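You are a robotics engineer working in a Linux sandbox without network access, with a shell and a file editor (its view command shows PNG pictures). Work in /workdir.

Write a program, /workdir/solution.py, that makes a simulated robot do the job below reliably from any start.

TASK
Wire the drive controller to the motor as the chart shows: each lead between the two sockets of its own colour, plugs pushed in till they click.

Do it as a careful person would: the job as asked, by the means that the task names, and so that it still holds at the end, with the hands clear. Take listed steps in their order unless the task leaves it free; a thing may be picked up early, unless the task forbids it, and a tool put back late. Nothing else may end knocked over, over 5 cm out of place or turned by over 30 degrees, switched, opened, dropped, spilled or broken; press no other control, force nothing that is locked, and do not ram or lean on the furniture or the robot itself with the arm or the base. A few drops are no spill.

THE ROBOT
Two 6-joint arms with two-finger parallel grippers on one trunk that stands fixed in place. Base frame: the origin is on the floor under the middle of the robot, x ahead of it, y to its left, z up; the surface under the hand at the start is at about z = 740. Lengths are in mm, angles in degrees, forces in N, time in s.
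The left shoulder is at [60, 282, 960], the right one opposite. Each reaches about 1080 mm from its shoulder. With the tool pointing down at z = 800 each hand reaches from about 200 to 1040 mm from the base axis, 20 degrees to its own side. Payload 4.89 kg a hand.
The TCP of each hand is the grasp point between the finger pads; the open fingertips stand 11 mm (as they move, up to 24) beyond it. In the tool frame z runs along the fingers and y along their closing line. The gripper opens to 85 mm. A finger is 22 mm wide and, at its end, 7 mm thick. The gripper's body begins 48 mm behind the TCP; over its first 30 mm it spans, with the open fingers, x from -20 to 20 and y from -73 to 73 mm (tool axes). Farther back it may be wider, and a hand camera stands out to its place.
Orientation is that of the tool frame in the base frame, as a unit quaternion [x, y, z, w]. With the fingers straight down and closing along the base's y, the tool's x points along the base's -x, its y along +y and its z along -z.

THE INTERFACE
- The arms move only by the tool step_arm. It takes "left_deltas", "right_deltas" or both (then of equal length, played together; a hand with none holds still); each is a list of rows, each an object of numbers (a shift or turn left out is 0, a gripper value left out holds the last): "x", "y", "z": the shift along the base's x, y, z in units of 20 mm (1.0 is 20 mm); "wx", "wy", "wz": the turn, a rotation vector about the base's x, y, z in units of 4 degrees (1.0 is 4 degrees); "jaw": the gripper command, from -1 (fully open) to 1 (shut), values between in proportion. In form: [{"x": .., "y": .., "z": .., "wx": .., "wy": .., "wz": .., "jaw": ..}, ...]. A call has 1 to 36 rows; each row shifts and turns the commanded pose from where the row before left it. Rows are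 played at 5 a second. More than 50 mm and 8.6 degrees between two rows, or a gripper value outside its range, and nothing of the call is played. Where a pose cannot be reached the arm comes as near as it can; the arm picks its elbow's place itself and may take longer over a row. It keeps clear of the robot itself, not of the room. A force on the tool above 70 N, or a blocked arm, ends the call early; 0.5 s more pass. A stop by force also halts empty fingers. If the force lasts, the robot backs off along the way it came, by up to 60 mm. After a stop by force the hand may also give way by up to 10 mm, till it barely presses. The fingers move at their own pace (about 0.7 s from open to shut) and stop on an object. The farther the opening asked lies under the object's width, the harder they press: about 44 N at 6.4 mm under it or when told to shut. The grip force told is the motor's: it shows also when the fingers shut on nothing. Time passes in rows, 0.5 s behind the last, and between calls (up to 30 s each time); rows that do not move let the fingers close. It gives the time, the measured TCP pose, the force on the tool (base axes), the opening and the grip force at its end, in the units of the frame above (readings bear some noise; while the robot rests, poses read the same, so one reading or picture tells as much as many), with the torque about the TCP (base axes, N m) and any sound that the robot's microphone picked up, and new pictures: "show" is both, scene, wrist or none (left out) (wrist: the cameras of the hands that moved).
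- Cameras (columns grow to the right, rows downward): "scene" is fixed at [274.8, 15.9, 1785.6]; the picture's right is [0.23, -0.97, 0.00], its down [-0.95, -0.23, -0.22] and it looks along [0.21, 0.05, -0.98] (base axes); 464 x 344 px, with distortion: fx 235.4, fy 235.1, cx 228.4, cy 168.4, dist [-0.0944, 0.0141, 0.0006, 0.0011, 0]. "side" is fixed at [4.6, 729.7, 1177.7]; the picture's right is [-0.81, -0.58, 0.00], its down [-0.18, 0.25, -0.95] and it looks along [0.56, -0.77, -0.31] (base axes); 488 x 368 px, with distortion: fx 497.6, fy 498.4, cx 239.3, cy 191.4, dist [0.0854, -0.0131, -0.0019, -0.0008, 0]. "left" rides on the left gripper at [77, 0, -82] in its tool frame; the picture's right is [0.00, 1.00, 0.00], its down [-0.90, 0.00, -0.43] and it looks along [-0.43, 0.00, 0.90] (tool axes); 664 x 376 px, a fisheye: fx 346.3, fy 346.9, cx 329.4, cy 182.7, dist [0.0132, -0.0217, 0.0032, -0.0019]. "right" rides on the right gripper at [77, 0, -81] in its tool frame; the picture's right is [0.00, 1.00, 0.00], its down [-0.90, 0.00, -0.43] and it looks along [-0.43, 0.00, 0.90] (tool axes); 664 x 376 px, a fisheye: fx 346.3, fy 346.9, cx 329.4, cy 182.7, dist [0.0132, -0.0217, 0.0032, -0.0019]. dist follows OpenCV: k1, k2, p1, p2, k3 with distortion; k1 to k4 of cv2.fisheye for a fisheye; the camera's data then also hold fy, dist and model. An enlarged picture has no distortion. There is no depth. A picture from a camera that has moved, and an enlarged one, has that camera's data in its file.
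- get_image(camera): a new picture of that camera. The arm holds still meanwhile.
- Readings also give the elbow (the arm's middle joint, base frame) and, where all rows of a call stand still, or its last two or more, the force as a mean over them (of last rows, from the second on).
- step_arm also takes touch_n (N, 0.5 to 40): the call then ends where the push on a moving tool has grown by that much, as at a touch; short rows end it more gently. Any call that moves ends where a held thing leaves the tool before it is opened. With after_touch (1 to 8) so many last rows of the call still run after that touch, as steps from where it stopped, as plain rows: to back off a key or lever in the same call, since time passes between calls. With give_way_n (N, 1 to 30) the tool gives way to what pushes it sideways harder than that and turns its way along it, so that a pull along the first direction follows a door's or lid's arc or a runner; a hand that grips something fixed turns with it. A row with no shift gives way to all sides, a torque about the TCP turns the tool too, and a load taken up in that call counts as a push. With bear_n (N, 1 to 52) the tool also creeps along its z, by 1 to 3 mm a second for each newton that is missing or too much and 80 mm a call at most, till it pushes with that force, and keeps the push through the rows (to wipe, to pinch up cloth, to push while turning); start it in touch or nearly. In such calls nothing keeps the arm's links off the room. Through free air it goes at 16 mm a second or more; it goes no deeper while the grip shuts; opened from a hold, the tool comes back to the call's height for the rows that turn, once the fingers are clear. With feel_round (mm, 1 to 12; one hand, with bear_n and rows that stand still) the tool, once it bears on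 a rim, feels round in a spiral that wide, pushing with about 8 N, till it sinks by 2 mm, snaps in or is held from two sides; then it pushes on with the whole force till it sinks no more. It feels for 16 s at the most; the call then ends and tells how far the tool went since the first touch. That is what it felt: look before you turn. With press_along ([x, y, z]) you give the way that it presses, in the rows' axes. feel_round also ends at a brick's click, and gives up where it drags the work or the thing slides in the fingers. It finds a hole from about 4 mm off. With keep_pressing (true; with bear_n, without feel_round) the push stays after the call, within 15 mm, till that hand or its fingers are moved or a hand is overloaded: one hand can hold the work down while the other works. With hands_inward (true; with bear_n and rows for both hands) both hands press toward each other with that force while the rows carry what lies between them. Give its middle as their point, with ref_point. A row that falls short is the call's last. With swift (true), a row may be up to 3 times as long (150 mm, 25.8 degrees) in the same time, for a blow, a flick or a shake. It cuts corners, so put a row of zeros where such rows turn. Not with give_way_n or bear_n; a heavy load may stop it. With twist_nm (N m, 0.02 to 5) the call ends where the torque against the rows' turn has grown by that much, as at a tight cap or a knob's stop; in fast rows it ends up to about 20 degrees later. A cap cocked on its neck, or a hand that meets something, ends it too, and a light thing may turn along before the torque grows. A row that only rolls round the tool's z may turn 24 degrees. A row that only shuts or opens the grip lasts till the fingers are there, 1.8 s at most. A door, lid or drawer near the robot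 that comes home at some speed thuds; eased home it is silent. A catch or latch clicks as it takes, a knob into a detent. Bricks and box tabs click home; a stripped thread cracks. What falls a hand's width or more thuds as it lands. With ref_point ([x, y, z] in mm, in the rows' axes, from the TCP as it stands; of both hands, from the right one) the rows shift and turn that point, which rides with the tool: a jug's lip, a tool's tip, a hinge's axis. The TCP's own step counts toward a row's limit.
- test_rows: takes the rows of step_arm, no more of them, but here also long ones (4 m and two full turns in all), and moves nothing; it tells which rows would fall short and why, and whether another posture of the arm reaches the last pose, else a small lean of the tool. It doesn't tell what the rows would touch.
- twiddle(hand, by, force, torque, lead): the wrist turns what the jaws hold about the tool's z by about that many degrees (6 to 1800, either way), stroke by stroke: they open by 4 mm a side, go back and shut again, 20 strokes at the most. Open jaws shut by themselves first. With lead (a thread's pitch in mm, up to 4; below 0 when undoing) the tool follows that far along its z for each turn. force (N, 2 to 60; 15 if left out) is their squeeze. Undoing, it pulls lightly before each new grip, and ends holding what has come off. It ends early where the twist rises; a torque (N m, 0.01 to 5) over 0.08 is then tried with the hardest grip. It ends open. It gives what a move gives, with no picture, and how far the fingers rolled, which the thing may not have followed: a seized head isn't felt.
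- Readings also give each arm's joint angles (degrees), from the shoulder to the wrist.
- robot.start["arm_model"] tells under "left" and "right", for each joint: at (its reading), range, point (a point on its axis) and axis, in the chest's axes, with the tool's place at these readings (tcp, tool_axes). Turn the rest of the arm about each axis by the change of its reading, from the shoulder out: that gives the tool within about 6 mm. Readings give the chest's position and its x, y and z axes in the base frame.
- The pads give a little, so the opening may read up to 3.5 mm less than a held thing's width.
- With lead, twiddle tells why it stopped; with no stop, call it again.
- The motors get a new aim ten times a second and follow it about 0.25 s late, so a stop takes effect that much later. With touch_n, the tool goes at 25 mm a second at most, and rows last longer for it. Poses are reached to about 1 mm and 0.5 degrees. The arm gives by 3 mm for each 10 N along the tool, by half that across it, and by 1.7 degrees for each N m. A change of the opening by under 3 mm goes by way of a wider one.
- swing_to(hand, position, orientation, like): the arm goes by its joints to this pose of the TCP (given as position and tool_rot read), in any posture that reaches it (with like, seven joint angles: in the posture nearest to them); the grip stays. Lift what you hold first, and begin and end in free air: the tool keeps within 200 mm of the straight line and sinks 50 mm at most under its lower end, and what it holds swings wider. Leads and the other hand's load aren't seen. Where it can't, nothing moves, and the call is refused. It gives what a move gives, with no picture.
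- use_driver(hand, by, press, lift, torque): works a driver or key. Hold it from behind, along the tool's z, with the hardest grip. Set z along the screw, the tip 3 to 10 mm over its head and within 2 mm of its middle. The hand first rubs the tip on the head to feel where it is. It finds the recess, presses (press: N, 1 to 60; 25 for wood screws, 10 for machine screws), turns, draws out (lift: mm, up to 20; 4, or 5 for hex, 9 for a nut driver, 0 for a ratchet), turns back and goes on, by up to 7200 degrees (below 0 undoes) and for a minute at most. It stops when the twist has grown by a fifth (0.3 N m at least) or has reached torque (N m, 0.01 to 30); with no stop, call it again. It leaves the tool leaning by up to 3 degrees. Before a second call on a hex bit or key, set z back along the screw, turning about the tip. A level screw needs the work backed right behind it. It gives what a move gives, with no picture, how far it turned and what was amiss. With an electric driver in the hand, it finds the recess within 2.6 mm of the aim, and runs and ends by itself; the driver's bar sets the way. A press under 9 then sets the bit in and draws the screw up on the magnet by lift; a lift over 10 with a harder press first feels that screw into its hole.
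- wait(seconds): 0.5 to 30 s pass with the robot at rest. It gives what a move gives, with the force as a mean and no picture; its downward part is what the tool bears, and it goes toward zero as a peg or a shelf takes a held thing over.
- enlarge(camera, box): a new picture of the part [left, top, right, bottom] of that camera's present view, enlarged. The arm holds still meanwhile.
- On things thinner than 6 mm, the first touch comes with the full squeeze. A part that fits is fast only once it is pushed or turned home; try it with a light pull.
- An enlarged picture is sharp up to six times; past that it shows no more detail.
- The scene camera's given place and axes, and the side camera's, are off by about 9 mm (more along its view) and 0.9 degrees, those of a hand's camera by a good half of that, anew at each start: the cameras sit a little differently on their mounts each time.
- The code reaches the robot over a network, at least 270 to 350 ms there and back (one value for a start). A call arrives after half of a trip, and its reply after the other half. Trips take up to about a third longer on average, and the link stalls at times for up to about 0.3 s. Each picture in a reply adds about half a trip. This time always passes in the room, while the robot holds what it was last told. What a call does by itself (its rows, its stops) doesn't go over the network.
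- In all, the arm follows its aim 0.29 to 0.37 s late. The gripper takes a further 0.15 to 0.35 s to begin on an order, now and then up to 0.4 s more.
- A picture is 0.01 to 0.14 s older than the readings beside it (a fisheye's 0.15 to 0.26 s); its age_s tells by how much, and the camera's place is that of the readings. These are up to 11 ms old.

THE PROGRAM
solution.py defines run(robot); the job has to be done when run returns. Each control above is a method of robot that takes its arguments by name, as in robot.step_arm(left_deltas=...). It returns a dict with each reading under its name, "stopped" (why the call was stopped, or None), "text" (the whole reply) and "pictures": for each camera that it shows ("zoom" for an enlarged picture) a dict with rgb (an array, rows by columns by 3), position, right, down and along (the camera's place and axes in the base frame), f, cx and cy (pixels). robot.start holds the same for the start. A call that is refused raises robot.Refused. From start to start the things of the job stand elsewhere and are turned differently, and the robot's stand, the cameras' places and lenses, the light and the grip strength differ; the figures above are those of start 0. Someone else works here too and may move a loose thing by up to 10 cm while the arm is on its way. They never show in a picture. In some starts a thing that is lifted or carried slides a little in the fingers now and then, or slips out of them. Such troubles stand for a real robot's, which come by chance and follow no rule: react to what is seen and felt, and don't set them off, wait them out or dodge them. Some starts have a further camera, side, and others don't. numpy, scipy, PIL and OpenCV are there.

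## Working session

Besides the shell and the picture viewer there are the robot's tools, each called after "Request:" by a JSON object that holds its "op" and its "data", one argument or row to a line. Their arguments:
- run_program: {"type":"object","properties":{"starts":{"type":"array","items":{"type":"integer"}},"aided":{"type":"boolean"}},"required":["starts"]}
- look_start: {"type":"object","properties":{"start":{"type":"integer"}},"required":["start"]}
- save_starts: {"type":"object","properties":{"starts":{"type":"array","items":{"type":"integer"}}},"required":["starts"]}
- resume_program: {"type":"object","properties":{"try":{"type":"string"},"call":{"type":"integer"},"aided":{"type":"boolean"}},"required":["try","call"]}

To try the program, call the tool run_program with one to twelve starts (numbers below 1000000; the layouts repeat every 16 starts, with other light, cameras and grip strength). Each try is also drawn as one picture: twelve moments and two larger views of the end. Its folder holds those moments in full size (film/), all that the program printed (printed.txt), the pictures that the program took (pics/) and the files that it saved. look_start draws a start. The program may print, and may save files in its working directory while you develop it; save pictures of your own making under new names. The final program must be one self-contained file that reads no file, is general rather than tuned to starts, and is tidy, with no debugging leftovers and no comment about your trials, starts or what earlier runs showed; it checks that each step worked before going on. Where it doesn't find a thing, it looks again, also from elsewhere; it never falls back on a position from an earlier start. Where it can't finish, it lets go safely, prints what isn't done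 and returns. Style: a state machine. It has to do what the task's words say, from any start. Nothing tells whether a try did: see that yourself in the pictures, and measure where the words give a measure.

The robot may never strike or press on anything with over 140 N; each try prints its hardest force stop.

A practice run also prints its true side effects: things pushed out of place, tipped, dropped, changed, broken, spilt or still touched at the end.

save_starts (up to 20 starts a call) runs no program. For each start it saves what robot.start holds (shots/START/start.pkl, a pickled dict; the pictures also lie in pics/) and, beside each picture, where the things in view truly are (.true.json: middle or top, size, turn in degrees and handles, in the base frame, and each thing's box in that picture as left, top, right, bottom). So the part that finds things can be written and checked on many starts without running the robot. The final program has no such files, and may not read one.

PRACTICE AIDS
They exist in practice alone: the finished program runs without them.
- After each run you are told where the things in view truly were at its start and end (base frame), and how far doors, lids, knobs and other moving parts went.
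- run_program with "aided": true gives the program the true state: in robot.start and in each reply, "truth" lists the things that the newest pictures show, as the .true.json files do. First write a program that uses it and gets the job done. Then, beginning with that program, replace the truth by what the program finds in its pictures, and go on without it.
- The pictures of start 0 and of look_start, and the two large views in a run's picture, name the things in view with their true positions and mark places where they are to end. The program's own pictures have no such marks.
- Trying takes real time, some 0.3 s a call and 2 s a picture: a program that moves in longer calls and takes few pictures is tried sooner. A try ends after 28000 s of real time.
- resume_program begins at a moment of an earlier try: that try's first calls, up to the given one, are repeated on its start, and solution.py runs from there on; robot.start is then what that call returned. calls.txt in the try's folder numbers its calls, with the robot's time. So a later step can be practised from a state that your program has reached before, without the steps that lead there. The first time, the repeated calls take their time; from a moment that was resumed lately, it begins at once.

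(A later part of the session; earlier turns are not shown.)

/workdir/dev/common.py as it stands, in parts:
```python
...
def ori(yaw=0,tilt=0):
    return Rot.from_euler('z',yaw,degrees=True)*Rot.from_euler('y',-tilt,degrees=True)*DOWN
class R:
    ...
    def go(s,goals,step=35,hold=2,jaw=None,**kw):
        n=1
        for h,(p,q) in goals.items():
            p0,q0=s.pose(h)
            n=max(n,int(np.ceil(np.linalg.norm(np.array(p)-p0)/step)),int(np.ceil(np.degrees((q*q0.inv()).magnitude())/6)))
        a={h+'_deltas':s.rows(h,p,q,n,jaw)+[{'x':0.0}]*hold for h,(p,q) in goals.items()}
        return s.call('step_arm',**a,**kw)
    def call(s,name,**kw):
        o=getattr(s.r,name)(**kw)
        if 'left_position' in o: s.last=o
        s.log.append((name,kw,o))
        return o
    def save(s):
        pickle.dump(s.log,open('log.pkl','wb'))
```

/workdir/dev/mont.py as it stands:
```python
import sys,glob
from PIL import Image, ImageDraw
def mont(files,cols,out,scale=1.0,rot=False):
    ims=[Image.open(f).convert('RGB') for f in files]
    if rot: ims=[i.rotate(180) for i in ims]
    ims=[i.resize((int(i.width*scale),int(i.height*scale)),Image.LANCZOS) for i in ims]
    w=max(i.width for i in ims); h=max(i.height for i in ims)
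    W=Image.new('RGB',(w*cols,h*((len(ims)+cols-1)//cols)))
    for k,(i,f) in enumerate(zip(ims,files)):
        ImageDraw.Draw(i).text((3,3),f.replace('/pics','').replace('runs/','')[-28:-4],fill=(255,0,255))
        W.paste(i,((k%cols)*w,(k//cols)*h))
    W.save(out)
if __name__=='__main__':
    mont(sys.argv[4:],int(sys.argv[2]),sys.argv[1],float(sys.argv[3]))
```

View /tmp/m.png

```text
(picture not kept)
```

```bash
cd /workdir; cat dev/common.py > solution.py; cat >> solution.py <<'EOF'
def run(robot):
    r=R(robot)
    o=r.go({'left':([430,170,1010],ori(0,15)),'right':([430,-270,1010],ori(0,15))},hold=3,show='wrist')
    print(o['left_position'],o['right_position'],o['stopped'])
    o=r.go({'left':([470,150,930],ori(0,-15)),'right':([470,-250,930],ori(0,-15))},hold=3,show='wrist')
    print(o['left_position'],o['right_position'],o['stopped'])
    r.save()
EOF
```

```text
(no output)
```

Request:
{"op": "run_program", "data": {
  "starts": [0,2,4,5,6,7,9,10,11,12,13,14],
  "aided": true
}}

```text
start 0: the program ran to its end; ended at 6 s after 2 calls; force stops 0; side effects: none; picture: runs/006_start0/film.png
truly, at the start (base frame, mm): yellow lead middle [311.0, -51.0, 743.0]; yellow plug middle [388.0, 46.0, 748.0], turned -89.0 degrees; yellow plug middle [391.0, -144.0, 748.0], turned -89.0 degrees; green lead middle [278.0, -29.0, 743.0]; green plug middle [391.0, 111.0, 748.0], turned -92.0 degrees; green plug middle [381.0, -178.0, 748.0], turned -91.0 degrees; blue lead middle [274.0, -55.0, 743.0]; blue plug middle [397.0, 150.0, 748.0], turned -86.0 degrees; blue plug middle [428.0, -239.0, 748.0], turned -86.0 degrees; white lead middle [259.0, -68.0, 742.0]; white plug middle [411.0, 188.0, 748.0], turned -86.0 degrees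; white plug middle [443.0, -301.0, 748.0], turned -86.0 degrees; aerosol can middle [830.0, 520.0, 837.0], turned -104.0 degrees
truly, at the end (base frame, mm): yellow lead middle [311.0, -51.0, 743.0]; yellow plug middle [388.0, 46.0, 748.0], turned -89.0 degrees; yellow plug middle [391.0, -144.0, 748.0], turned -89.0 degrees; green lead middle [278.0, -29.0, 743.0]; green plug middle [391.0, 111.0, 748.0], turned -92.0 degrees; green plug middle [381.0, -178.0, 748.0], turned -91.0 degrees; blue lead middle [274.0, -55.0, 743.0]; blue plug middle [397.0, 150.0, 748.0], turned -86.0 degrees; blue plug middle [428.0, -239.0, 748.0], turned -86.0 degrees; white lead middle [259.0, -68.0, 742.0]; white plug middle [411.0, 188.0, 748.0], turned -86.0 degrees; white plug middle [443.0, -301.0, 748.0], turned -86.0 degrees
[432.3, 172.5, 1008.9] [429.8, -271.6, 1010.2] None
[467.0, 147.4, 930.9] [468.6, -249.3, 929.9] None

start 2: the program ran to its end; ended at 6 s after 2 calls; force stops 0; side effects: none; picture: runs/006_start2/film.png
truly, at the start (base frame, mm): yellow lead middle [490.0, -103.0, 743.0]; yellow plug middle [556.0, 1.0, 748.0], turned -83.0 degrees; yellow plug middle [580.0, -188.0, 748.0], turned -83.0 degrees; green lead middle [431.0, -96.0, 744.0]; green plug middle [546.0, 45.0, 748.0], turned -92.0 degrees; green plug middle [533.0, -245.0, 748.0], turned -94.0 degrees; blue lead middle [427.0, -117.0, 744.0]; blue plug middle [523.0, 104.0, 748.0], turned -72.0 degrees; blue plug middle [609.0, -275.0, 748.0], turned -79.0 degrees; white lead middle [396.0, -82.0, 742.0]; white plug middle [571.0, 158.0, 748.0], turned -92.0 degrees; white plug middle [558.0, -332.0, 748.0], turned -92.0 degrees
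truly, at the end (base frame, mm): yellow lead middle [490.0, -103.0, 743.0]; yellow plug middle [556.0, 1.0, 748.0], turned -83.0 degrees; yellow plug middle [580.0, -188.0, 748.0], turned -83.0 degrees; green lead middle [431.0, -96.0, 744.0]; green plug middle [546.0, 45.0, 748.0], turned -92.0 degrees; green plug middle [533.0, -245.0, 748.0], turned -94.0 degrees; blue lead middle [427.0, -117.0, 744.0]; blue plug middle [523.0, 104.0, 748.0], turned -72.0 degrees; blue plug middle [609.0, -275.0, 748.0], turned -79.0 degrees; white lead middle [396.0, -82.0, 742.0]; white plug middle [571.0, 158.0, 748.0], turned -92.0 degrees; white plug middle [558.0, -332.0, 748.0], turned -92.0 degrees
[429.6, 169.6, 1009.8] [429.3, -269.3, 1009.3] None
[469.4, 150.0, 929.6] [469.5, -251.3, 931.6] None

start 4: the program ran to its end; ended at 6 s after 2 calls; force stops 0; side effects: none; picture: runs/006_start4/film.png
truly, at the start (base frame, mm): yellow lead middle [466.0, -2.0, 743.0]; yellow plug middle [523.0, 107.0, 748.0], turned -78.0 degrees; yellow plug middle [563.0, -79.0, 748.0], turned -78.0 degrees; green lead middle [367.0, -15.0, 744.0]; green plug middle [435.0, 151.0, 748.0], turned -77.0 degrees; green plug middle [509.0, -134.0, 748.0], turned -77.0 degrees; blue lead middle [394.0, -7.0, 744.0]; blue plug middle [563.0, 184.0, 748.0], turned -87.0 degrees; blue plug middle [509.0, -201.0, 748.0], turned -91.0 degrees; white lead middle [342.0, 16.0, 742.0]; white plug middle [548.0, 230.0, 748.0], turned -99.0 degrees; white plug middle [469.0, -253.0, 748.0], turned -99.0 degrees
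truly, at the end (base frame, mm): yellow lead middle [466.0, -2.0, 743.0]; yellow plug middle [523.0, 107.0, 748.0], turned -78.0 degrees; yellow plug middle [563.0, -79.0, 748.0], turned -78.0 degrees; green lead middle [367.0, -15.0, 744.0]; green plug middle [435.0, 151.0, 748.0], turned -77.0 degrees; green plug middle [509.0, -134.0, 748.0], turned -77.0 degrees; blue lead middle [394.0, -7.0, 744.0]; blue plug middle [563.0, 184.0, 748.0], turned -87.0 degrees; blue plug middle [509.0, -201.0, 748.0], turned -91.0 degrees; white lead middle [342.0, 16.0, 742.0]; white plug middle [548.0, 230.0, 748.0], turned -99.0 degrees; white plug middle [469.0, -253.0, 748.0], turned -99.0 degrees
[430.1, 169.1, 1008.9] [428.2, -269.8, 1010.1] None
[468.6, 151.5, 930.9] [472.8, -250.5, 931.0] None

start 5: the program ran to its end; ended at 6 s after 2 calls; force stops 0; side effects: none; picture: runs/006_start5/film.png
truly, at the start (base frame, mm): yellow lead middle [484.0, -78.0, 743.0]; yellow plug middle [489.0, 45.0, 748.0], turned -53.0 degrees; yellow plug middle [604.0, -106.0, 748.0], turned -53.0 degrees; green lead middle [416.0, -49.0, 743.0]; green plug middle [514.0, 104.0, 748.0], turned -86.0 degrees; green plug middle [535.0, -185.0, 748.0], turned -86.0 degrees; blue lead middle [390.0, -60.0, 744.0]; blue plug middle [514.0, 146.0, 748.0], turned -86.0 degrees; blue plug middle [540.0, -243.0, 748.0], turned -86.0 degrees; white lead middle [414.0, -71.0, 742.0]; white plug middle [558.0, 188.0, 748.0], turned -84.0 degrees; white plug middle [605.0, -300.0, 748.0], turned -85.0 degrees
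truly, at the end (base frame, mm): yellow lead middle [484.0, -78.0, 743.0]; yellow plug middle [489.0, 45.0, 748.0], turned -53.0 degrees; yellow plug middle [604.0, -106.0, 748.0], turned -53.0 degrees; green lead middle [416.0, -49.0, 743.0]; green plug middle [514.0, 104.0, 748.0], turned -86.0 degrees; green plug middle [535.0, -185.0, 748.0], turned -86.0 degrees; blue lead middle [390.0, -60.0, 744.0]; blue plug middle [514.0, 146.0, 748.0], turned -86.0 degrees; blue plug middle [540.0, -243.0, 748.0], turned -86.0 degrees; white lead middle [414.0, -71.0, 742.0]; white plug middle [558.0, 188.0, 748.0], turned -84.0 degrees; white plug middle [605.0, -300.0, 748.0], turned -85.0 degrees
[428.9, 169.2, 1009.7] [431.1, -269.2, 1010.4] None
[470.3, 151.5, 929.9] [469.8, -250.2, 929.3] None

start 6: the program ran to its end; ended at 7 s after 2 calls; force stops 0; side effects: none; picture: runs/006_start6/film.png
truly, at the start (base frame, mm): yellow lead middle [295.0, 20.0, 747.0]; yellow plug middle [343.0, 144.0, 754.0], turned -66.0 degrees; yellow plug middle [392.0, -61.0, 749.0], turned -79.0 degrees; green lead middle [348.0, 38.0, 744.0]; green plug middle [456.0, 189.0, 748.0], turned -84.0 degrees; green plug middle [459.0, -99.0, 748.0], turned -86.0 degrees; blue lead middle [271.0, -69.0, 746.0]; blue plug middle [450.0, 89.0, 748.0], turned -102.0 degrees; blue plug middle [365.0, -284.0, 748.0], turned -100.0 degrees; white lead middle [294.0, -105.0, 742.0]; white plug middle [458.0, 143.0, 748.0], turned -89.0 degrees; white plug middle [467.0, -346.0, 748.0], turned -89.0 degrees; wire reel middle [820.0, -640.0, 770.0], turned -76.0 degrees
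truly, at the end (base frame, mm): yellow lead middle [295.0, 20.0, 747.0]; yellow plug middle [343.0, 144.0, 754.0], turned -66.0 degrees; yellow plug middle [392.0, -61.0, 749.0], turned -79.0 degrees; green lead middle [348.0, 38.0, 744.0]; green plug middle [456.0, 189.0, 748.0], turned -84.0 degrees; green plug middle [459.0, -99.0, 748.0], turned -86.0 degrees; blue lead middle [271.0, -69.0, 746.0]; blue plug middle [450.0, 89.0, 748.0], turned -102.0 degrees; blue plug middle [365.0, -284.0, 748.0], turned -100.0 degrees; white lead middle [294.0, -105.0, 742.0]; white plug middle [458.0, 143.0, 748.0], turned -89.0 degrees; white plug middle [467.0, -346.0, 748.0], turned -89.0 degrees
[430.8, 169.8, 1009.0] [430.5, -271.3, 1010.0] None
[469.9, 149.8, 930.5] [469.7, -248.3, 930.3] None

start 7: the program ran to its end; ended at 6 s after 2 calls; force stops 0; side effects: none; picture: runs/006_start7/film.png
truly, at the start (base frame, mm): yellow lead middle [451.0, -76.0, 745.0]; yellow plug middle [552.0, -6.0, 748.0], turned -103.0 degrees; yellow plug middle [509.0, -172.0, 749.0], turned -93.0 degrees; green lead middle [468.0, -116.0, 745.0]; green plug middle [554.0, 37.0, 748.0], turned -85.0 degrees; green plug middle [598.0, -243.0, 748.0], turned -81.0 degrees; blue lead middle [468.0, -92.0, 744.0]; blue plug middle [613.0, 94.0, 748.0], turned -92.0 degrees; blue plug middle [596.0, -296.0, 748.0], turned -93.0 degrees; white lead middle [366.0, -69.0, 731.0]; white plug middle [565.0, 154.0, 748.0], turned -97.0 degrees; white plug middle [501.0, -332.0, 748.0], turned -97.0 degrees
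truly, at the end (base frame, mm): yellow lead middle [451.0, -76.0, 745.0]; yellow plug middle [552.0, -6.0, 748.0], turned -103.0 degrees; yellow plug middle [509.0, -172.0, 749.0], turned -93.0 degrees; green lead middle [468.0, -116.0, 745.0]; green plug middle [554.0, 37.0, 748.0], turned -85.0 degrees; green plug middle [598.0, -243.0, 748.0], turned -81.0 degrees; blue lead middle [468.0, -92.0, 744.0]; blue plug middle [613.0, 94.0, 748.0], turned -92.0 degrees; blue plug middle [596.0, -296.0, 748.0], turned -93.0 degrees; white lead middle [366.0, -69.0, 731.0]; white plug middle [565.0, 154.0, 748.0], turned -97.0 degrees; white plug middle [501.0, -332.0, 748.0], turned -97.0 degrees
[431.6, 169.9, 1009.1] [428.7, -272.2, 1012.5] None
[467.4, 150.5, 932.4] [471.8, -248.1, 927.7] None

start 9: the program ran to its end; ended at 7 s after 2 calls; force stops 0; side effects: none; picture: runs/006_start9/film.png
truly, at the start (base frame, mm): yellow lead middle [481.0, -96.0, 743.0]; yellow plug middle [548.0, 7.0, 748.0], turned -83.0 degrees; yellow plug middle [570.0, -181.0, 748.0], turned -83.0 degrees; green lead middle [393.0, -108.0, 743.0]; green plug middle [487.0, 47.0, 748.0], turned -85.0 degrees; green plug middle [515.0, -242.0, 748.0], turned -84.0 degrees; blue lead middle [358.0, -64.0, 744.0]; blue plug middle [528.0, 105.0, 748.0], turned -100.0 degrees; blue plug middle [460.0, -280.0, 748.0], turned -100.0 degrees; white lead middle [375.0, -58.0, 742.0]; white plug middle [533.0, 192.0, 748.0], turned -88.0 degrees; white plug middle [552.0, -297.0, 748.0], turned -90.0 degrees; wire reel middle [920.0, -640.0, 770.0], turned -76.0 degrees
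truly, at the end (base frame, mm): yellow lead middle [481.0, -96.0, 743.0]; yellow plug middle [548.0, 7.0, 748.0], turned -83.0 degrees; yellow plug middle [570.0, -181.0, 748.0], turned -83.0 degrees; green lead middle [393.0, -108.0, 743.0]; green plug middle [487.0, 47.0, 748.0], turned -85.0 degrees; green plug middle [515.0, -242.0, 748.0], turned -84.0 degrees; blue lead middle [358.0, -64.0, 744.0]; blue plug middle [528.0, 105.0, 748.0], turned -100.0 degrees; blue plug middle [460.0, -280.0, 748.0], turned -100.0 degrees; white lead middle [375.0, -58.0, 742.0]; white plug middle [533.0, 192.0, 748.0], turned -88.0 degrees; white plug middle [552.0, -297.0, 748.0], turned -90.0 degrees
[429.2, 169.4, 1009.8] [430.3, -270.5, 1009.3] None
[470.5, 150.1, 930.7] [467.8, -249.3, 930.7] None

start 10: the program ran to its end; ended at 6 s after 2 calls; force stops 0; side effects: none; picture: runs/006_start10/film.png
truly, at the start (base frame, mm): yellow lead middle [330.0, 23.0, 745.0]; yellow plug middle [418.0, 107.0, 748.0], turned -97.0 degrees; yellow plug middle [400.0, -73.0, 749.0], turned -92.0 degrees; green lead middle [330.0, -3.0, 745.0]; green plug middle [411.0, 158.0, 748.0], turned -79.0 degrees; green plug middle [459.0, -127.0, 748.0], turned -81.0 degrees; blue lead middle [250.0, 39.0, 743.0]; blue plug middle [408.0, 218.0, 748.0], turned -96.0 degrees; blue plug middle [366.0, -170.0, 748.0], turned -96.0 degrees; white lead middle [337.0, 74.0, 746.0]; white plug middle [441.0, 326.0, 748.0], turned -89.0 degrees; white plug middle [448.0, -164.0, 748.0], turned -89.0 degrees; aerosol can middle [830.0, 570.0, 837.0], turned -104.0 degrees
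truly, at the end (base frame, mm): yellow lead middle [330.0, 23.0, 745.0]; yellow plug middle [418.0, 107.0, 748.0], turned -97.0 degrees; yellow plug middle [400.0, -73.0, 749.0], turned -92.0 degrees; green lead middle [330.0, -3.0, 745.0]; green plug middle [411.0, 158.0, 748.0], turned -79.0 degrees; green plug middle [459.0, -127.0, 748.0], turned -81.0 degrees; blue lead middle [250.0, 39.0, 743.0]; blue plug middle [408.0, 218.0, 748.0], turned -96.0 degrees; blue plug middle [366.0, -170.0, 748.0], turned -96.0 degrees; white lead middle [337.0, 74.0, 746.0]; white plug middle [441.0, 326.0, 748.0], turned -89.0 degrees; white plug middle [448.0, -164.0, 748.0], turned -89.0 degrees
[433.0, 167.4, 1010.8] [429.7, -269.4, 1010.5] None
[467.3, 151.6, 928.6] [469.2, -251.3, 929.1] None

start 11: the program ran to its end; ended at 6 s after 2 calls; force stops 0; side effects: none; picture: runs/006_start11/film.png
truly, at the start (base frame, mm): yellow lead middle [397.0, -70.0, 743.0]; yellow plug middle [489.0, 13.0, 748.0], turned -98.0 degrees; yellow plug middle [461.0, -175.0, 748.0], turned -98.0 degrees; green lead middle [331.0, -106.0, 745.0]; green plug middle [383.0, 59.0, 749.0], turned -74.0 degrees; green plug middle [489.0, -202.0, 748.0], turned -72.0 degrees; blue lead middle [365.0, -95.0, 743.0]; blue plug middle [495.0, 106.0, 748.0], turned -87.0 degrees; blue plug middle [507.0, -284.0, 748.0], turned -88.0 degrees; white lead middle [291.0, -97.0, 742.0]; white plug middle [455.0, 151.0, 748.0], turned -89.0 degrees; white plug middle [462.0, -339.0, 748.0], turned -89.0 degrees
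truly, at the end (base frame, mm): yellow lead middle [397.0, -70.0, 743.0]; yellow plug middle [489.0, 13.0, 748.0], turned -98.0 degrees; yellow plug middle [461.0, -175.0, 748.0], turned -98.0 degrees; green lead middle [331.0, -106.0, 745.0]; green plug middle [383.0, 59.0, 749.0], turned -74.0 degrees; green plug middle [489.0, -202.0, 748.0], turned -72.0 degrees; blue lead middle [365.0, -95.0, 743.0]; blue plug middle [495.0, 106.0, 748.0], turned -87.0 degrees; blue plug middle [507.0, -284.0, 748.0], turned -88.0 degrees; white lead middle [291.0, -97.0, 742.0]; white plug middle [455.0, 151.0, 748.0], turned -89.0 degrees; white plug middle [462.0, -339.0, 748.0], turned -89.0 degrees
[430.9, 168.5, 1011.6] [428.5, -270.9, 1008.2] None
[470.2, 151.6, 929.9] [472.0, -247.9, 932.0] None

start 12: the program ran to its end; ended at 6 s after 2 calls; force stops 0; side effects: none; picture: runs/006_start12/film.png
truly, at the start (base frame, mm): yellow lead middle [392.0, -214.0, 743.0]; yellow plug middle [453.0, -107.0, 748.0], turned -80.0 degrees; yellow plug middle [486.0, -294.0, 748.0], turned -80.0 degrees; green lead middle [351.0, -212.0, 743.0]; green plug middle [446.0, -58.0, 748.0], turned -85.0 degrees; green plug middle [472.0, -347.0, 748.0], turned -85.0 degrees; blue lead middle [336.0, -197.0, 743.0]; blue plug middle [483.0, -9.0, 748.0], turned -93.0 degrees; blue plug middle [464.0, -398.0, 748.0], turned -93.0 degrees; white lead middle [276.0, -237.0, 740.0]; white plug middle [399.0, 34.0, 748.0], turned -80.0 degrees; white plug middle [485.0, -449.0, 748.0], turned -80.0 degrees
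truly, at the end (base frame, mm): yellow lead middle [392.0, -214.0, 743.0]; yellow plug middle [453.0, -107.0, 748.0], turned -80.0 degrees; yellow plug middle [486.0, -294.0, 748.0], turned -80.0 degrees; green lead middle [351.0, -212.0, 743.0]; green plug middle [446.0, -58.0, 748.0], turned -85.0 degrees; green plug middle [472.0, -347.0, 748.0], turned -85.0 degrees; blue lead middle [336.0, -197.0, 743.0]; blue plug middle [483.0, -9.0, 748.0], turned -93.0 degrees; blue plug middle [464.0, -398.0, 748.0], turned -93.0 degrees; white lead middle [276.0, -237.0, 740.0]; white plug middle [399.0, 34.0, 748.0], turned -80.0 degrees; white plug middle [485.0, -449.0, 748.0], turned -80.0 degrees
[430.5, 169.9, 1011.0] [429.7, -270.5, 1009.7] None
[469.1, 149.7, 929.1] [470.5, -249.5, 929.7] None

start 13: the program ran to its end; ended at 6 s after 2 calls; force stops 0; side effects: none; picture: runs/006_start13/film.png
truly, at the start (base frame, mm): yellow lead middle [336.0, 34.0, 743.0]; yellow plug middle [430.0, 113.0, 748.0], turned -100.0 degrees; yellow plug middle [396.0, -74.0, 748.0], turned -100.0 degrees; green lead middle [262.0, 31.0, 746.0]; green plug middle [388.0, 163.0, 748.0], turned -95.0 degrees; green plug middle [353.0, -123.0, 748.0], turned -95.0 degrees; blue lead middle [318.0, 98.0, 743.0]; blue plug middle [443.0, 301.0, 748.0], turned -86.0 degrees; blue plug middle [469.0, -89.0, 748.0], turned -86.0 degrees; white lead middle [281.0, -12.0, 742.0]; white plug middle [422.0, 249.0, 748.0], turned -84.0 degrees; white plug middle [470.0, -239.0, 748.0], turned -84.0 degrees
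truly, at the end (base frame, mm): yellow lead middle [336.0, 34.0, 743.0]; yellow plug middle [430.0, 113.0, 748.0], turned -100.0 degrees; yellow plug middle [396.0, -74.0, 748.0], turned -100.0 degrees; green lead middle [262.0, 31.0, 746.0]; green plug middle [388.0, 163.0, 748.0], turned -95.0 degrees; green plug middle [353.0, -123.0, 748.0], turned -95.0 degrees; blue lead middle [318.0, 98.0, 743.0]; blue plug middle [443.0, 301.0, 748.0], turned -86.0 degrees; blue plug middle [469.0, -89.0, 748.0], turned -86.0 degrees; white lead middle [281.0, -12.0, 742.0]; white plug middle [422.0, 249.0, 748.0], turned -84.0 degrees; white plug middle [470.0, -239.0, 748.0], turned -84.0 degrees
[429.1, 170.1, 1010.7] [430.1, -268.8, 1009.8] None
[470.6, 149.3, 929.3] [469.4, -250.4, 929.1] None

start 14: the program ran to its end; ended at 6 s after 2 calls; force stops 0; side effects: none; picture: runs/006_start14/film.png
truly, at the start (base frame, mm): yellow lead middle [365.0, -63.0, 746.0]; yellow plug middle [479.0, -6.0, 748.0], turned -110.0 degrees; yellow plug middle [398.0, -179.0, 749.0], turned -112.0 degrees; green lead middle [372.0, -113.0, 743.0]; green plug middle [471.0, 37.0, 748.0], turned -86.0 degrees; green plug middle [489.0, -250.0, 748.0], turned -87.0 degrees; blue lead middle [317.0, -120.0, 743.0]; blue plug middle [426.0, 92.0, 748.0], turned -82.0 degrees; blue plug middle [480.0, -295.0, 748.0], turned -82.0 degrees; white lead middle [280.0, -71.0, 741.0]; white plug middle [481.0, 147.0, 748.0], turned -98.0 degrees; white plug middle [412.0, -338.0, 748.0], turned -98.0 degrees
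truly, at the end (base frame, mm): yellow lead middle [365.0, -63.0, 746.0]; yellow plug middle [479.0, -6.0, 748.0], turned -110.0 degrees; yellow plug middle [398.0, -179.0, 749.0], turned -112.0 degrees; green lead middle [372.0, -113.0, 743.0]; green plug middle [471.0, 37.0, 748.0], turned -86.0 degrees; green plug middle [489.0, -250.0, 748.0], turned -87.0 degrees; blue lead middle [317.0, -120.0, 743.0]; blue plug middle [426.0, 92.0, 748.0], turned -82.0 degrees; blue plug middle [480.0, -295.0, 748.0], turned -82.0 degrees; white lead middle [280.0, -71.0, 741.0]; white plug middle [481.0, 147.0, 748.0], turned -98.0 degrees; white plug middle [412.0, -338.0, 748.0], turned -98.0 degrees
[429.3, 170.2, 1010.6] [429.8, -270.4, 1009.5] None
[470.4, 150.3, 928.9] [469.8, -249.4, 930.1] None
```

```bash
cd /workdir; ls runs; ls runs/006_start0/pics
```

```text
002_start1
003_start1
004_start1
005_start1
006_start0
006_start10
006_start11
006_start12
006_start13
006_start14
006_start2
006_start4
006_start5
006_start6
006_start7
006_start9
000_left.json
000_left.png
000_right.json
000_right.png
000_scene.json
000_scene.png
000_side.json
000_side.png
001_left.json
001_left.png
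001_right.json
001_right.png
002_left.json
002_left.png
002_right.json
002_right.png
```

```bash
cd /workdir; python3 dev/mont.py /tmp/m.png 4 0.62 $(for s in 0 5 6 10 12 13; do ls runs/006_start$s/pics/00[12]_*.png; done)
```

```text
(no output)
```

View /tmp/m.png

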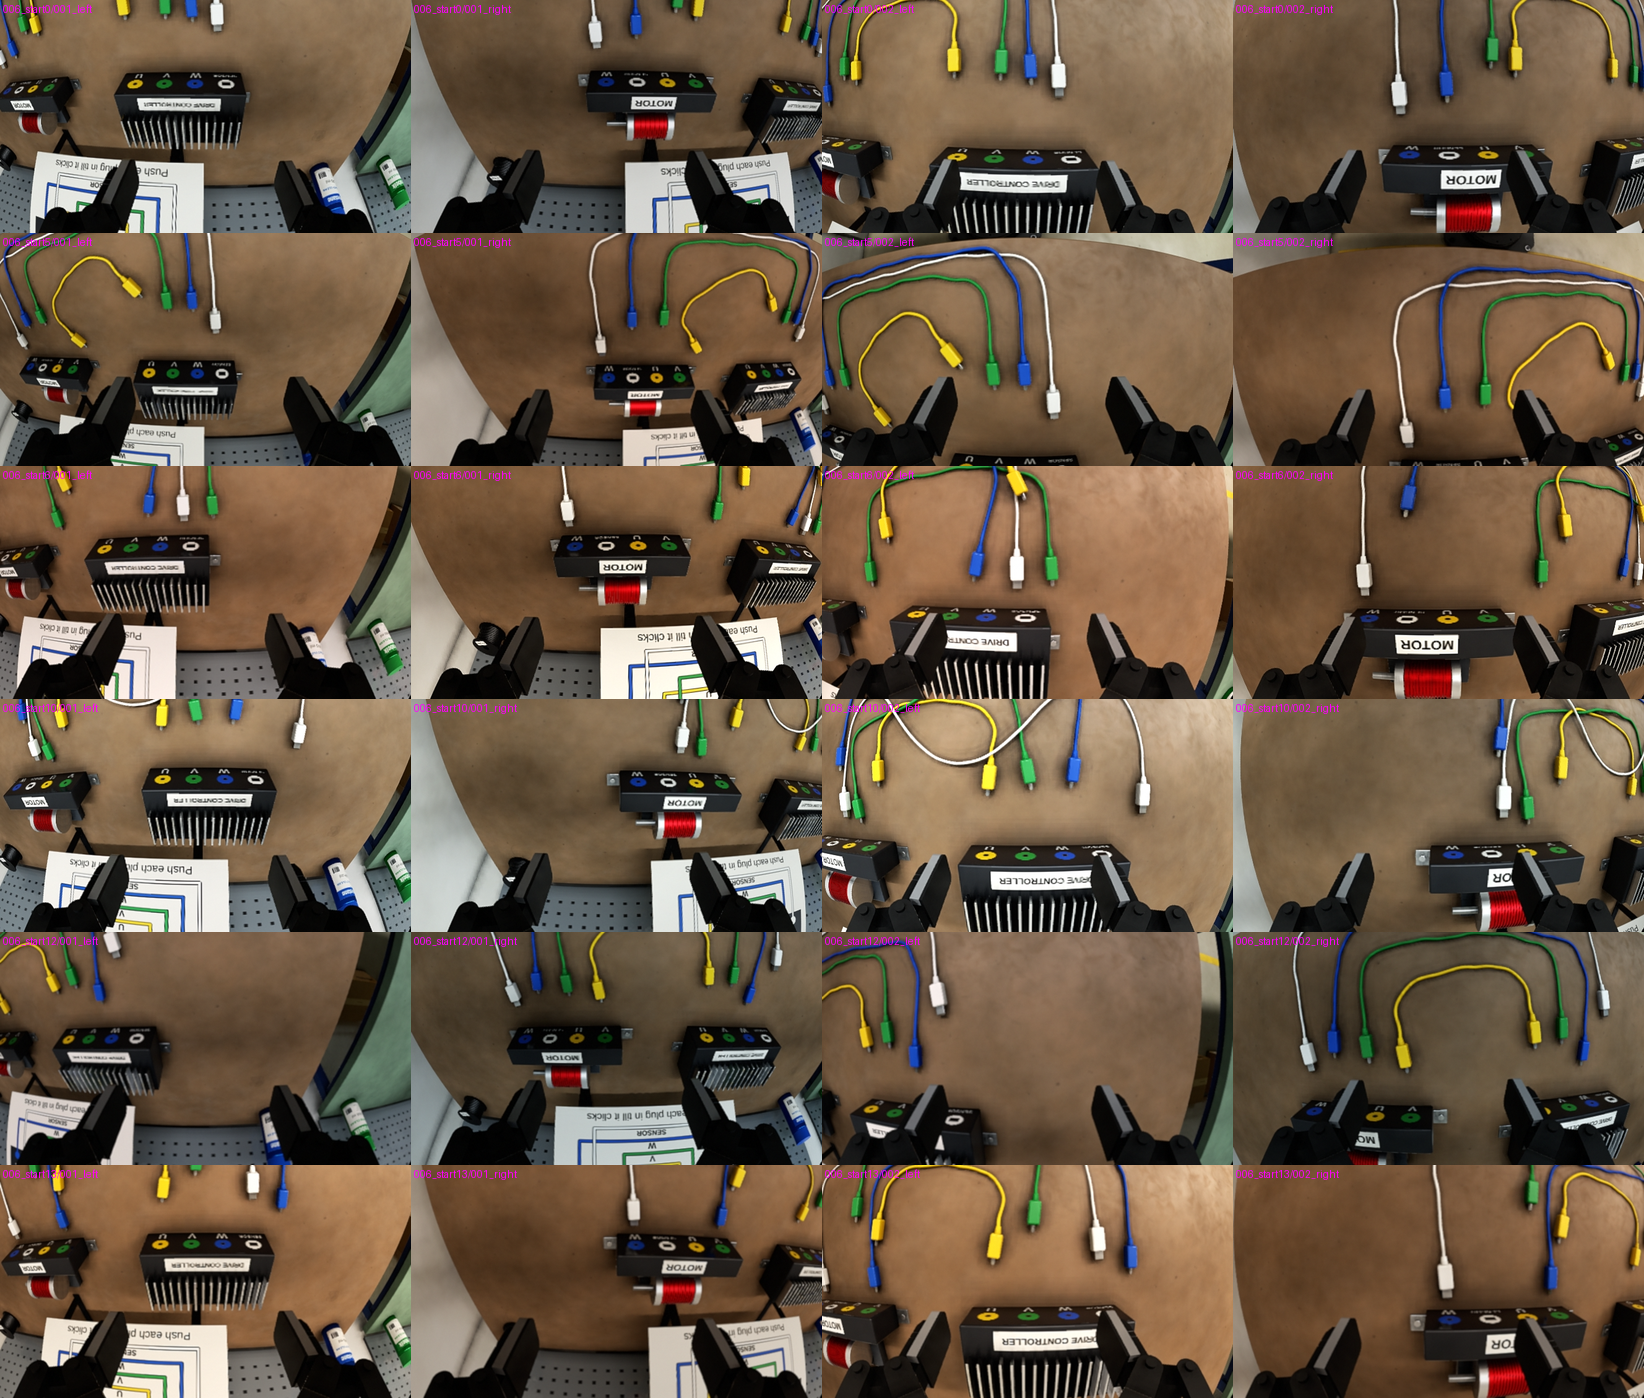

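```bash
cd /workdir; python3 -c "
import cv2,numpy as np
a=[cv2.imread('runs/005_start1/pics/%s_zoom.png'%n)[100:664,130:630] for n in ('010','050')]
s=cv2.imread('runs/005_start1/pics/013_zoom.png')[200:420,330:664]
s=cv2.resize(s,None,fx=2,fy=2,interpolation=cv2.INTER_CUBIC)
s=np.vstack([s,np.zeros((564-s.shape[0],s.shape[1],3),np.uint8)])
m=np.hstack(a+[s]); m=(255*(m/255.)**0.6).astype(np.uint8)
cv2.imwrite('/tmp/m.png',m)
"; cat runs/005_start1/pics/010_zoom.json; echo; cat runs/005_start1/pics/013_zoom.json
```

```text
{"position": [532.5, 105.5, 880.7], "right": [-0.0034, 1.0, 0.0033], "down": [0.9022, 0.0017, 0.4315], "along": [0.4315, 0.0045, -0.9022], "f": 1559.5, "cx": 328.7, "cy": 106.1, "age_s": 0.186}
{"position": [596.7, -239.7, 823.0], "right": [-1.0, 0.0021, -0.0029], "down": [-0.0016, 0.4895, 0.8721], "along": [0.0032, 0.8721, -0.4895], "f": 1710.3, "cx": 520.9, "cy": -398.3, "age_s": 0.227}
```

View /tmp/m.png

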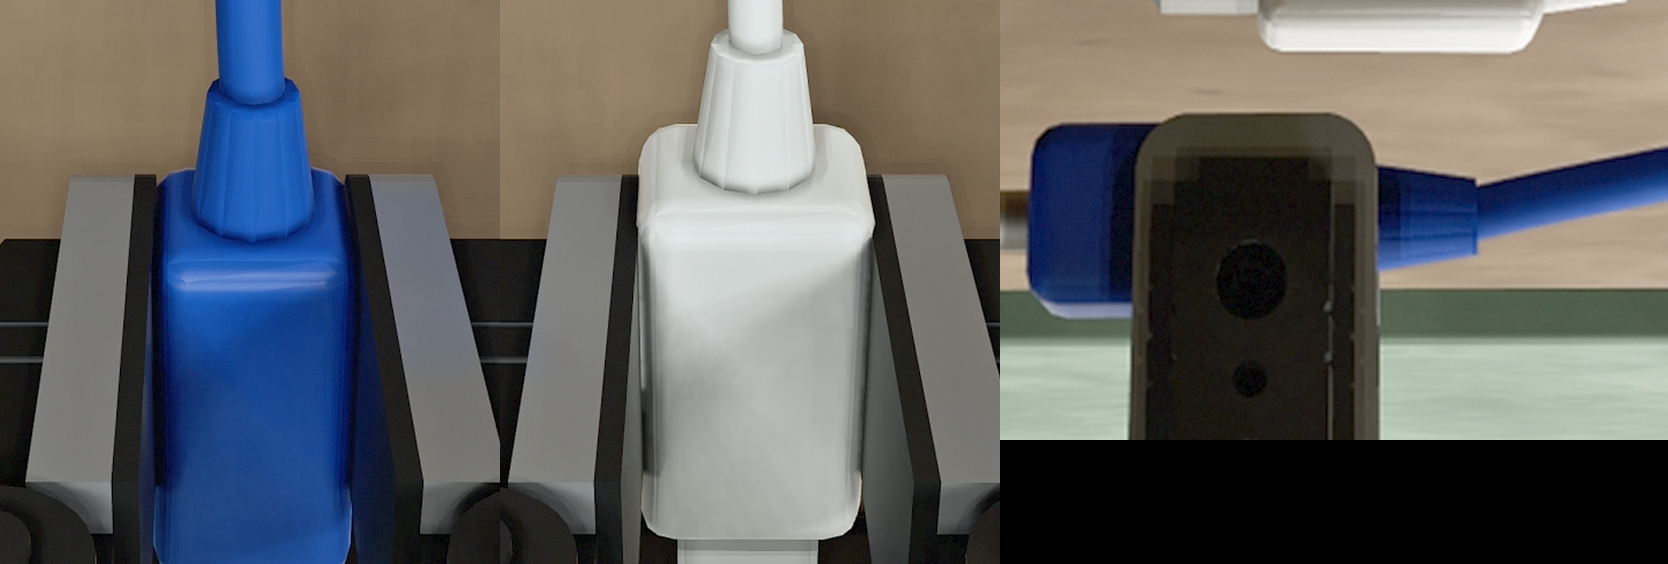

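```bash
cd /workdir; tail -5 runs/005_start1/calls.txt; sed -n 8,14p runs/005_start1/calls.txt; cat dev/common.py > solution.py; cat >> solution.py <<'EOF'
def show(o,h,tag):
    print(tag,o[h+'_position'],'F',o.get(h+'_mean force') or o[h+'_ft_force'],'T',o[h+'_torque'],'w',o[h+'_gripper_width'],'stop',o['stopped'],o.get('heard',''))
def run(robot):
    r=R(robot); h='left'
    base=np.array([665-31.7-4,155.5,800.0])
    for dy,dz in [(0,0),(0,1.5),(0,3),(0,-1.5),(0,-3),(1.5,0),(3,0),(-1.5,0),(-3,0)]:
        o=r.go({h:(base+[0,dy,dz],ori(0,0))},step=10)
        o=r.go({h:(base+[0,dy,dz],ori(0,0))},step=10); p0=o[h+'_position']
        o=r.call('step_arm',left_deltas=[{'x':0.1}]*6+[{'x':0}]*2,touch_n=9); show(o,h,'%s %s from %s ->'%(dy,dz,p0))
        o=r.call('step_arm',left_deltas=[{'x':-0.3}]*2)
    o=r.go({h:(base+[2,0,3.5],ori(0,0))},step=10)
    o=r.call('step_arm',left_deltas=[{'x':0}]*3,bear_n=15,feel_round=5,press_along=[1,0,0]); show(o,h,'feel'); print([l for l in o['text'].split('\n') if not l.startswith(('left','right','chest'))])
    for k in range(8):
        o=r.call('step_arm',left_deltas=[{'x':-0.05},{'x':0},{'x':0}]); show(o,h,'pull')
    r.save()
EOF
```

```text
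37 62.0 s step_arm
38 62.4 s enlarge
39 64.7 s step_arm
40 65.2 s enlarge
41 66.9 s step_arm
8 14.7 s enlarge
9 19.4 s step_arm
10 19.9 s enlarge
11 21.8 s step_arm
12 23.3 s step_arm
13 24.8 s step_arm
14 26.3 s step_arm
```

Request:
{"op": "resume_program", "data": {
  "try": "005_start1",
  "call": 41,
  "aided": true
}}

```text
start 1: the program ran to its end; ended at 143 s after 46 calls; force stops 0; side effects: dw white lead a is still touched; picture: runs/007_start1/film.png
truly, at the start (base frame, mm): yellow lead middle [478.0, -107.0, 743.0]; yellow plug middle [525.0, 7.0, 748.0], turned -73.0 degrees; yellow plug middle [581.0, -175.0, 748.0], turned -73.0 degrees; green lead middle [443.0, -100.0, 744.0]; green plug middle [544.0, 45.0, 748.0], turned -88.0 degrees; green plug middle [563.0, -226.0, 748.0], turned -82.0 degrees; blue lead middle [440.0, -85.0, 744.0]; blue plug middle [563.0, 114.0, 748.0], turned -92.0 degrees; blue plug middle [582.0, -276.0, 748.0], turned -88.0 degrees; white lead middle [417.0, -72.0, 742.0]; white plug middle [598.0, 163.0, 748.0], turned -93.0 degrees; white plug middle [571.0, -326.0, 748.0], turned -93.0 degrees
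truly, at the end (base frame, mm): yellow lead middle [478.0, -107.0, 743.0]; yellow plug middle [525.0, 7.0, 748.0], turned -73.0 degrees; yellow plug middle [581.0, -175.0, 748.0], turned -73.0 degrees; green lead middle [443.0, -100.0, 744.0]; green plug middle [544.0, 45.0, 748.0], turned -88.0 degrees; green plug middle [563.0, -226.0, 748.0], turned -82.0 degrees; blue lead middle [474.0, -89.0, 749.0]; blue plug middle [649.0, 105.0, 780.0], turned -90.0 degrees; blue plug middle [582.0, -276.0, 748.0], turned -88.0 degrees; white lead middle [433.0, -76.0, 748.0]; white plug middle [638.0, 155.0, 782.0], turned -90.0 degrees; white plug middle [571.0, -326.0, 748.0], turned -93.0 degrees
 from [628.7, 155.7, 796.9] -> [633.7, 155.7, 795.9] F [-1.8, -0.3, -0.6] T [-0.03, 0.03, 0.02] w 17.8 stop stopped in row 6 (left hand): the force on the tool changed by as much as was asked; the commanded pose now lies on the row's line, as far along as the tool got 
1.5 0 from [629.6, 156.0, 800.6] -> [634.7, 155.8, 798.9] F [-0.6, 0.0, 0.6] T [-0.02, 0.02, 0.02] w 17.8 stop stopped in row 6 (left hand): the force on the tool changed by as much as was asked; the commanded pose now lies on the row's line, as far along as the tool got 
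3 0 from [629.5, 158.9, 800.0] -> [633.6, 158.6, 799.4] F [0.0, -0.4, -0.6] T [-0.02, 0.05, 0.0] w 17.8 stop stopped in row 6 (left hand): the force on the tool changed by as much as was asked; the commanded pose now lies on the row's line, as far along as the tool got 
-1.5 0 from [629.3, 154.5, 799.7] -> [635.8, 154.4, 800.2] F [0.8, 1.0, 0.6] T [-0.02, -0.05, 0.0] w 17.8 stop stopped in row 6 (left hand): the force on the tool changed by as much as was asked; the commanded pose now lies on the row's line, as far along as the tool got 
-3 0 from [629.0, 151.8, 799.9] -> [633.7, 151.5, 799.7] F [-0.7, -0.3, 0.5] T [-0.02, 0.07, -0.02] w 17.8 stop stopped in row 6 (left hand): the force on the tool changed by as much as was asked; the commanded pose now lies on the row's line, as far along as the tool got 
feel [643.1, 155.2, 802.2] F [-6.08, -1.03, -0.08] T [0.01, -0.1, -0.01] w 17.8 stop stopped in row 3 (left hand): it sank and bears again, or is held from two sides; the commanded pose is now the measured one 
['time: 130.1', 'the left tool went since the first touch: [7.0, -0.3, 0.6]', 'stopped in row 3 (left hand): it sank and bears again, or is held from two sides; the commanded pose is now the measured one']
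pull [643.0, 155.2, 802.2] F [-0.65, -0.29, -0.54] T [0.03, -0.08, -0.05] w 17.8 stop None 
pull [642.9, 155.3, 802.1] F [2.65, -1.0, -0.61] T [0.03, -0.17, -0.01] w 17.8 stop None 
pull [641.7, 155.6, 802.0] F [5.6, -1.39, -1.37] T [0.03, -0.13, 0.0] w 17.8 stop None 
pull [641.1, 155.5, 801.9] F [4.12, -1.19, -1.18] T [-0.02, -0.13, -0.06] w 17.8 stop None 
pull [639.4, 155.4, 802.2] F [3.93, -0.53, -0.71] T [-0.03, -0.09, -0.06] w 17.8 stop None 
pull [637.4, 155.0, 802.4] F [1.52, 0.76, 0.17] T [0.06, -0.03, 0.01] w 17.8 stop None 
pull [636.5, 155.1, 802.1] F [-0.1, -0.18, 2.23] T [0.01, -0.07, -0.03] w 17.8 stop None 
pull [635.3, 155.3, 801.0] F [-0.32, 0.12, 0.16] T [-0.02, -0.07, 0.01] w 17.8 stop None
```

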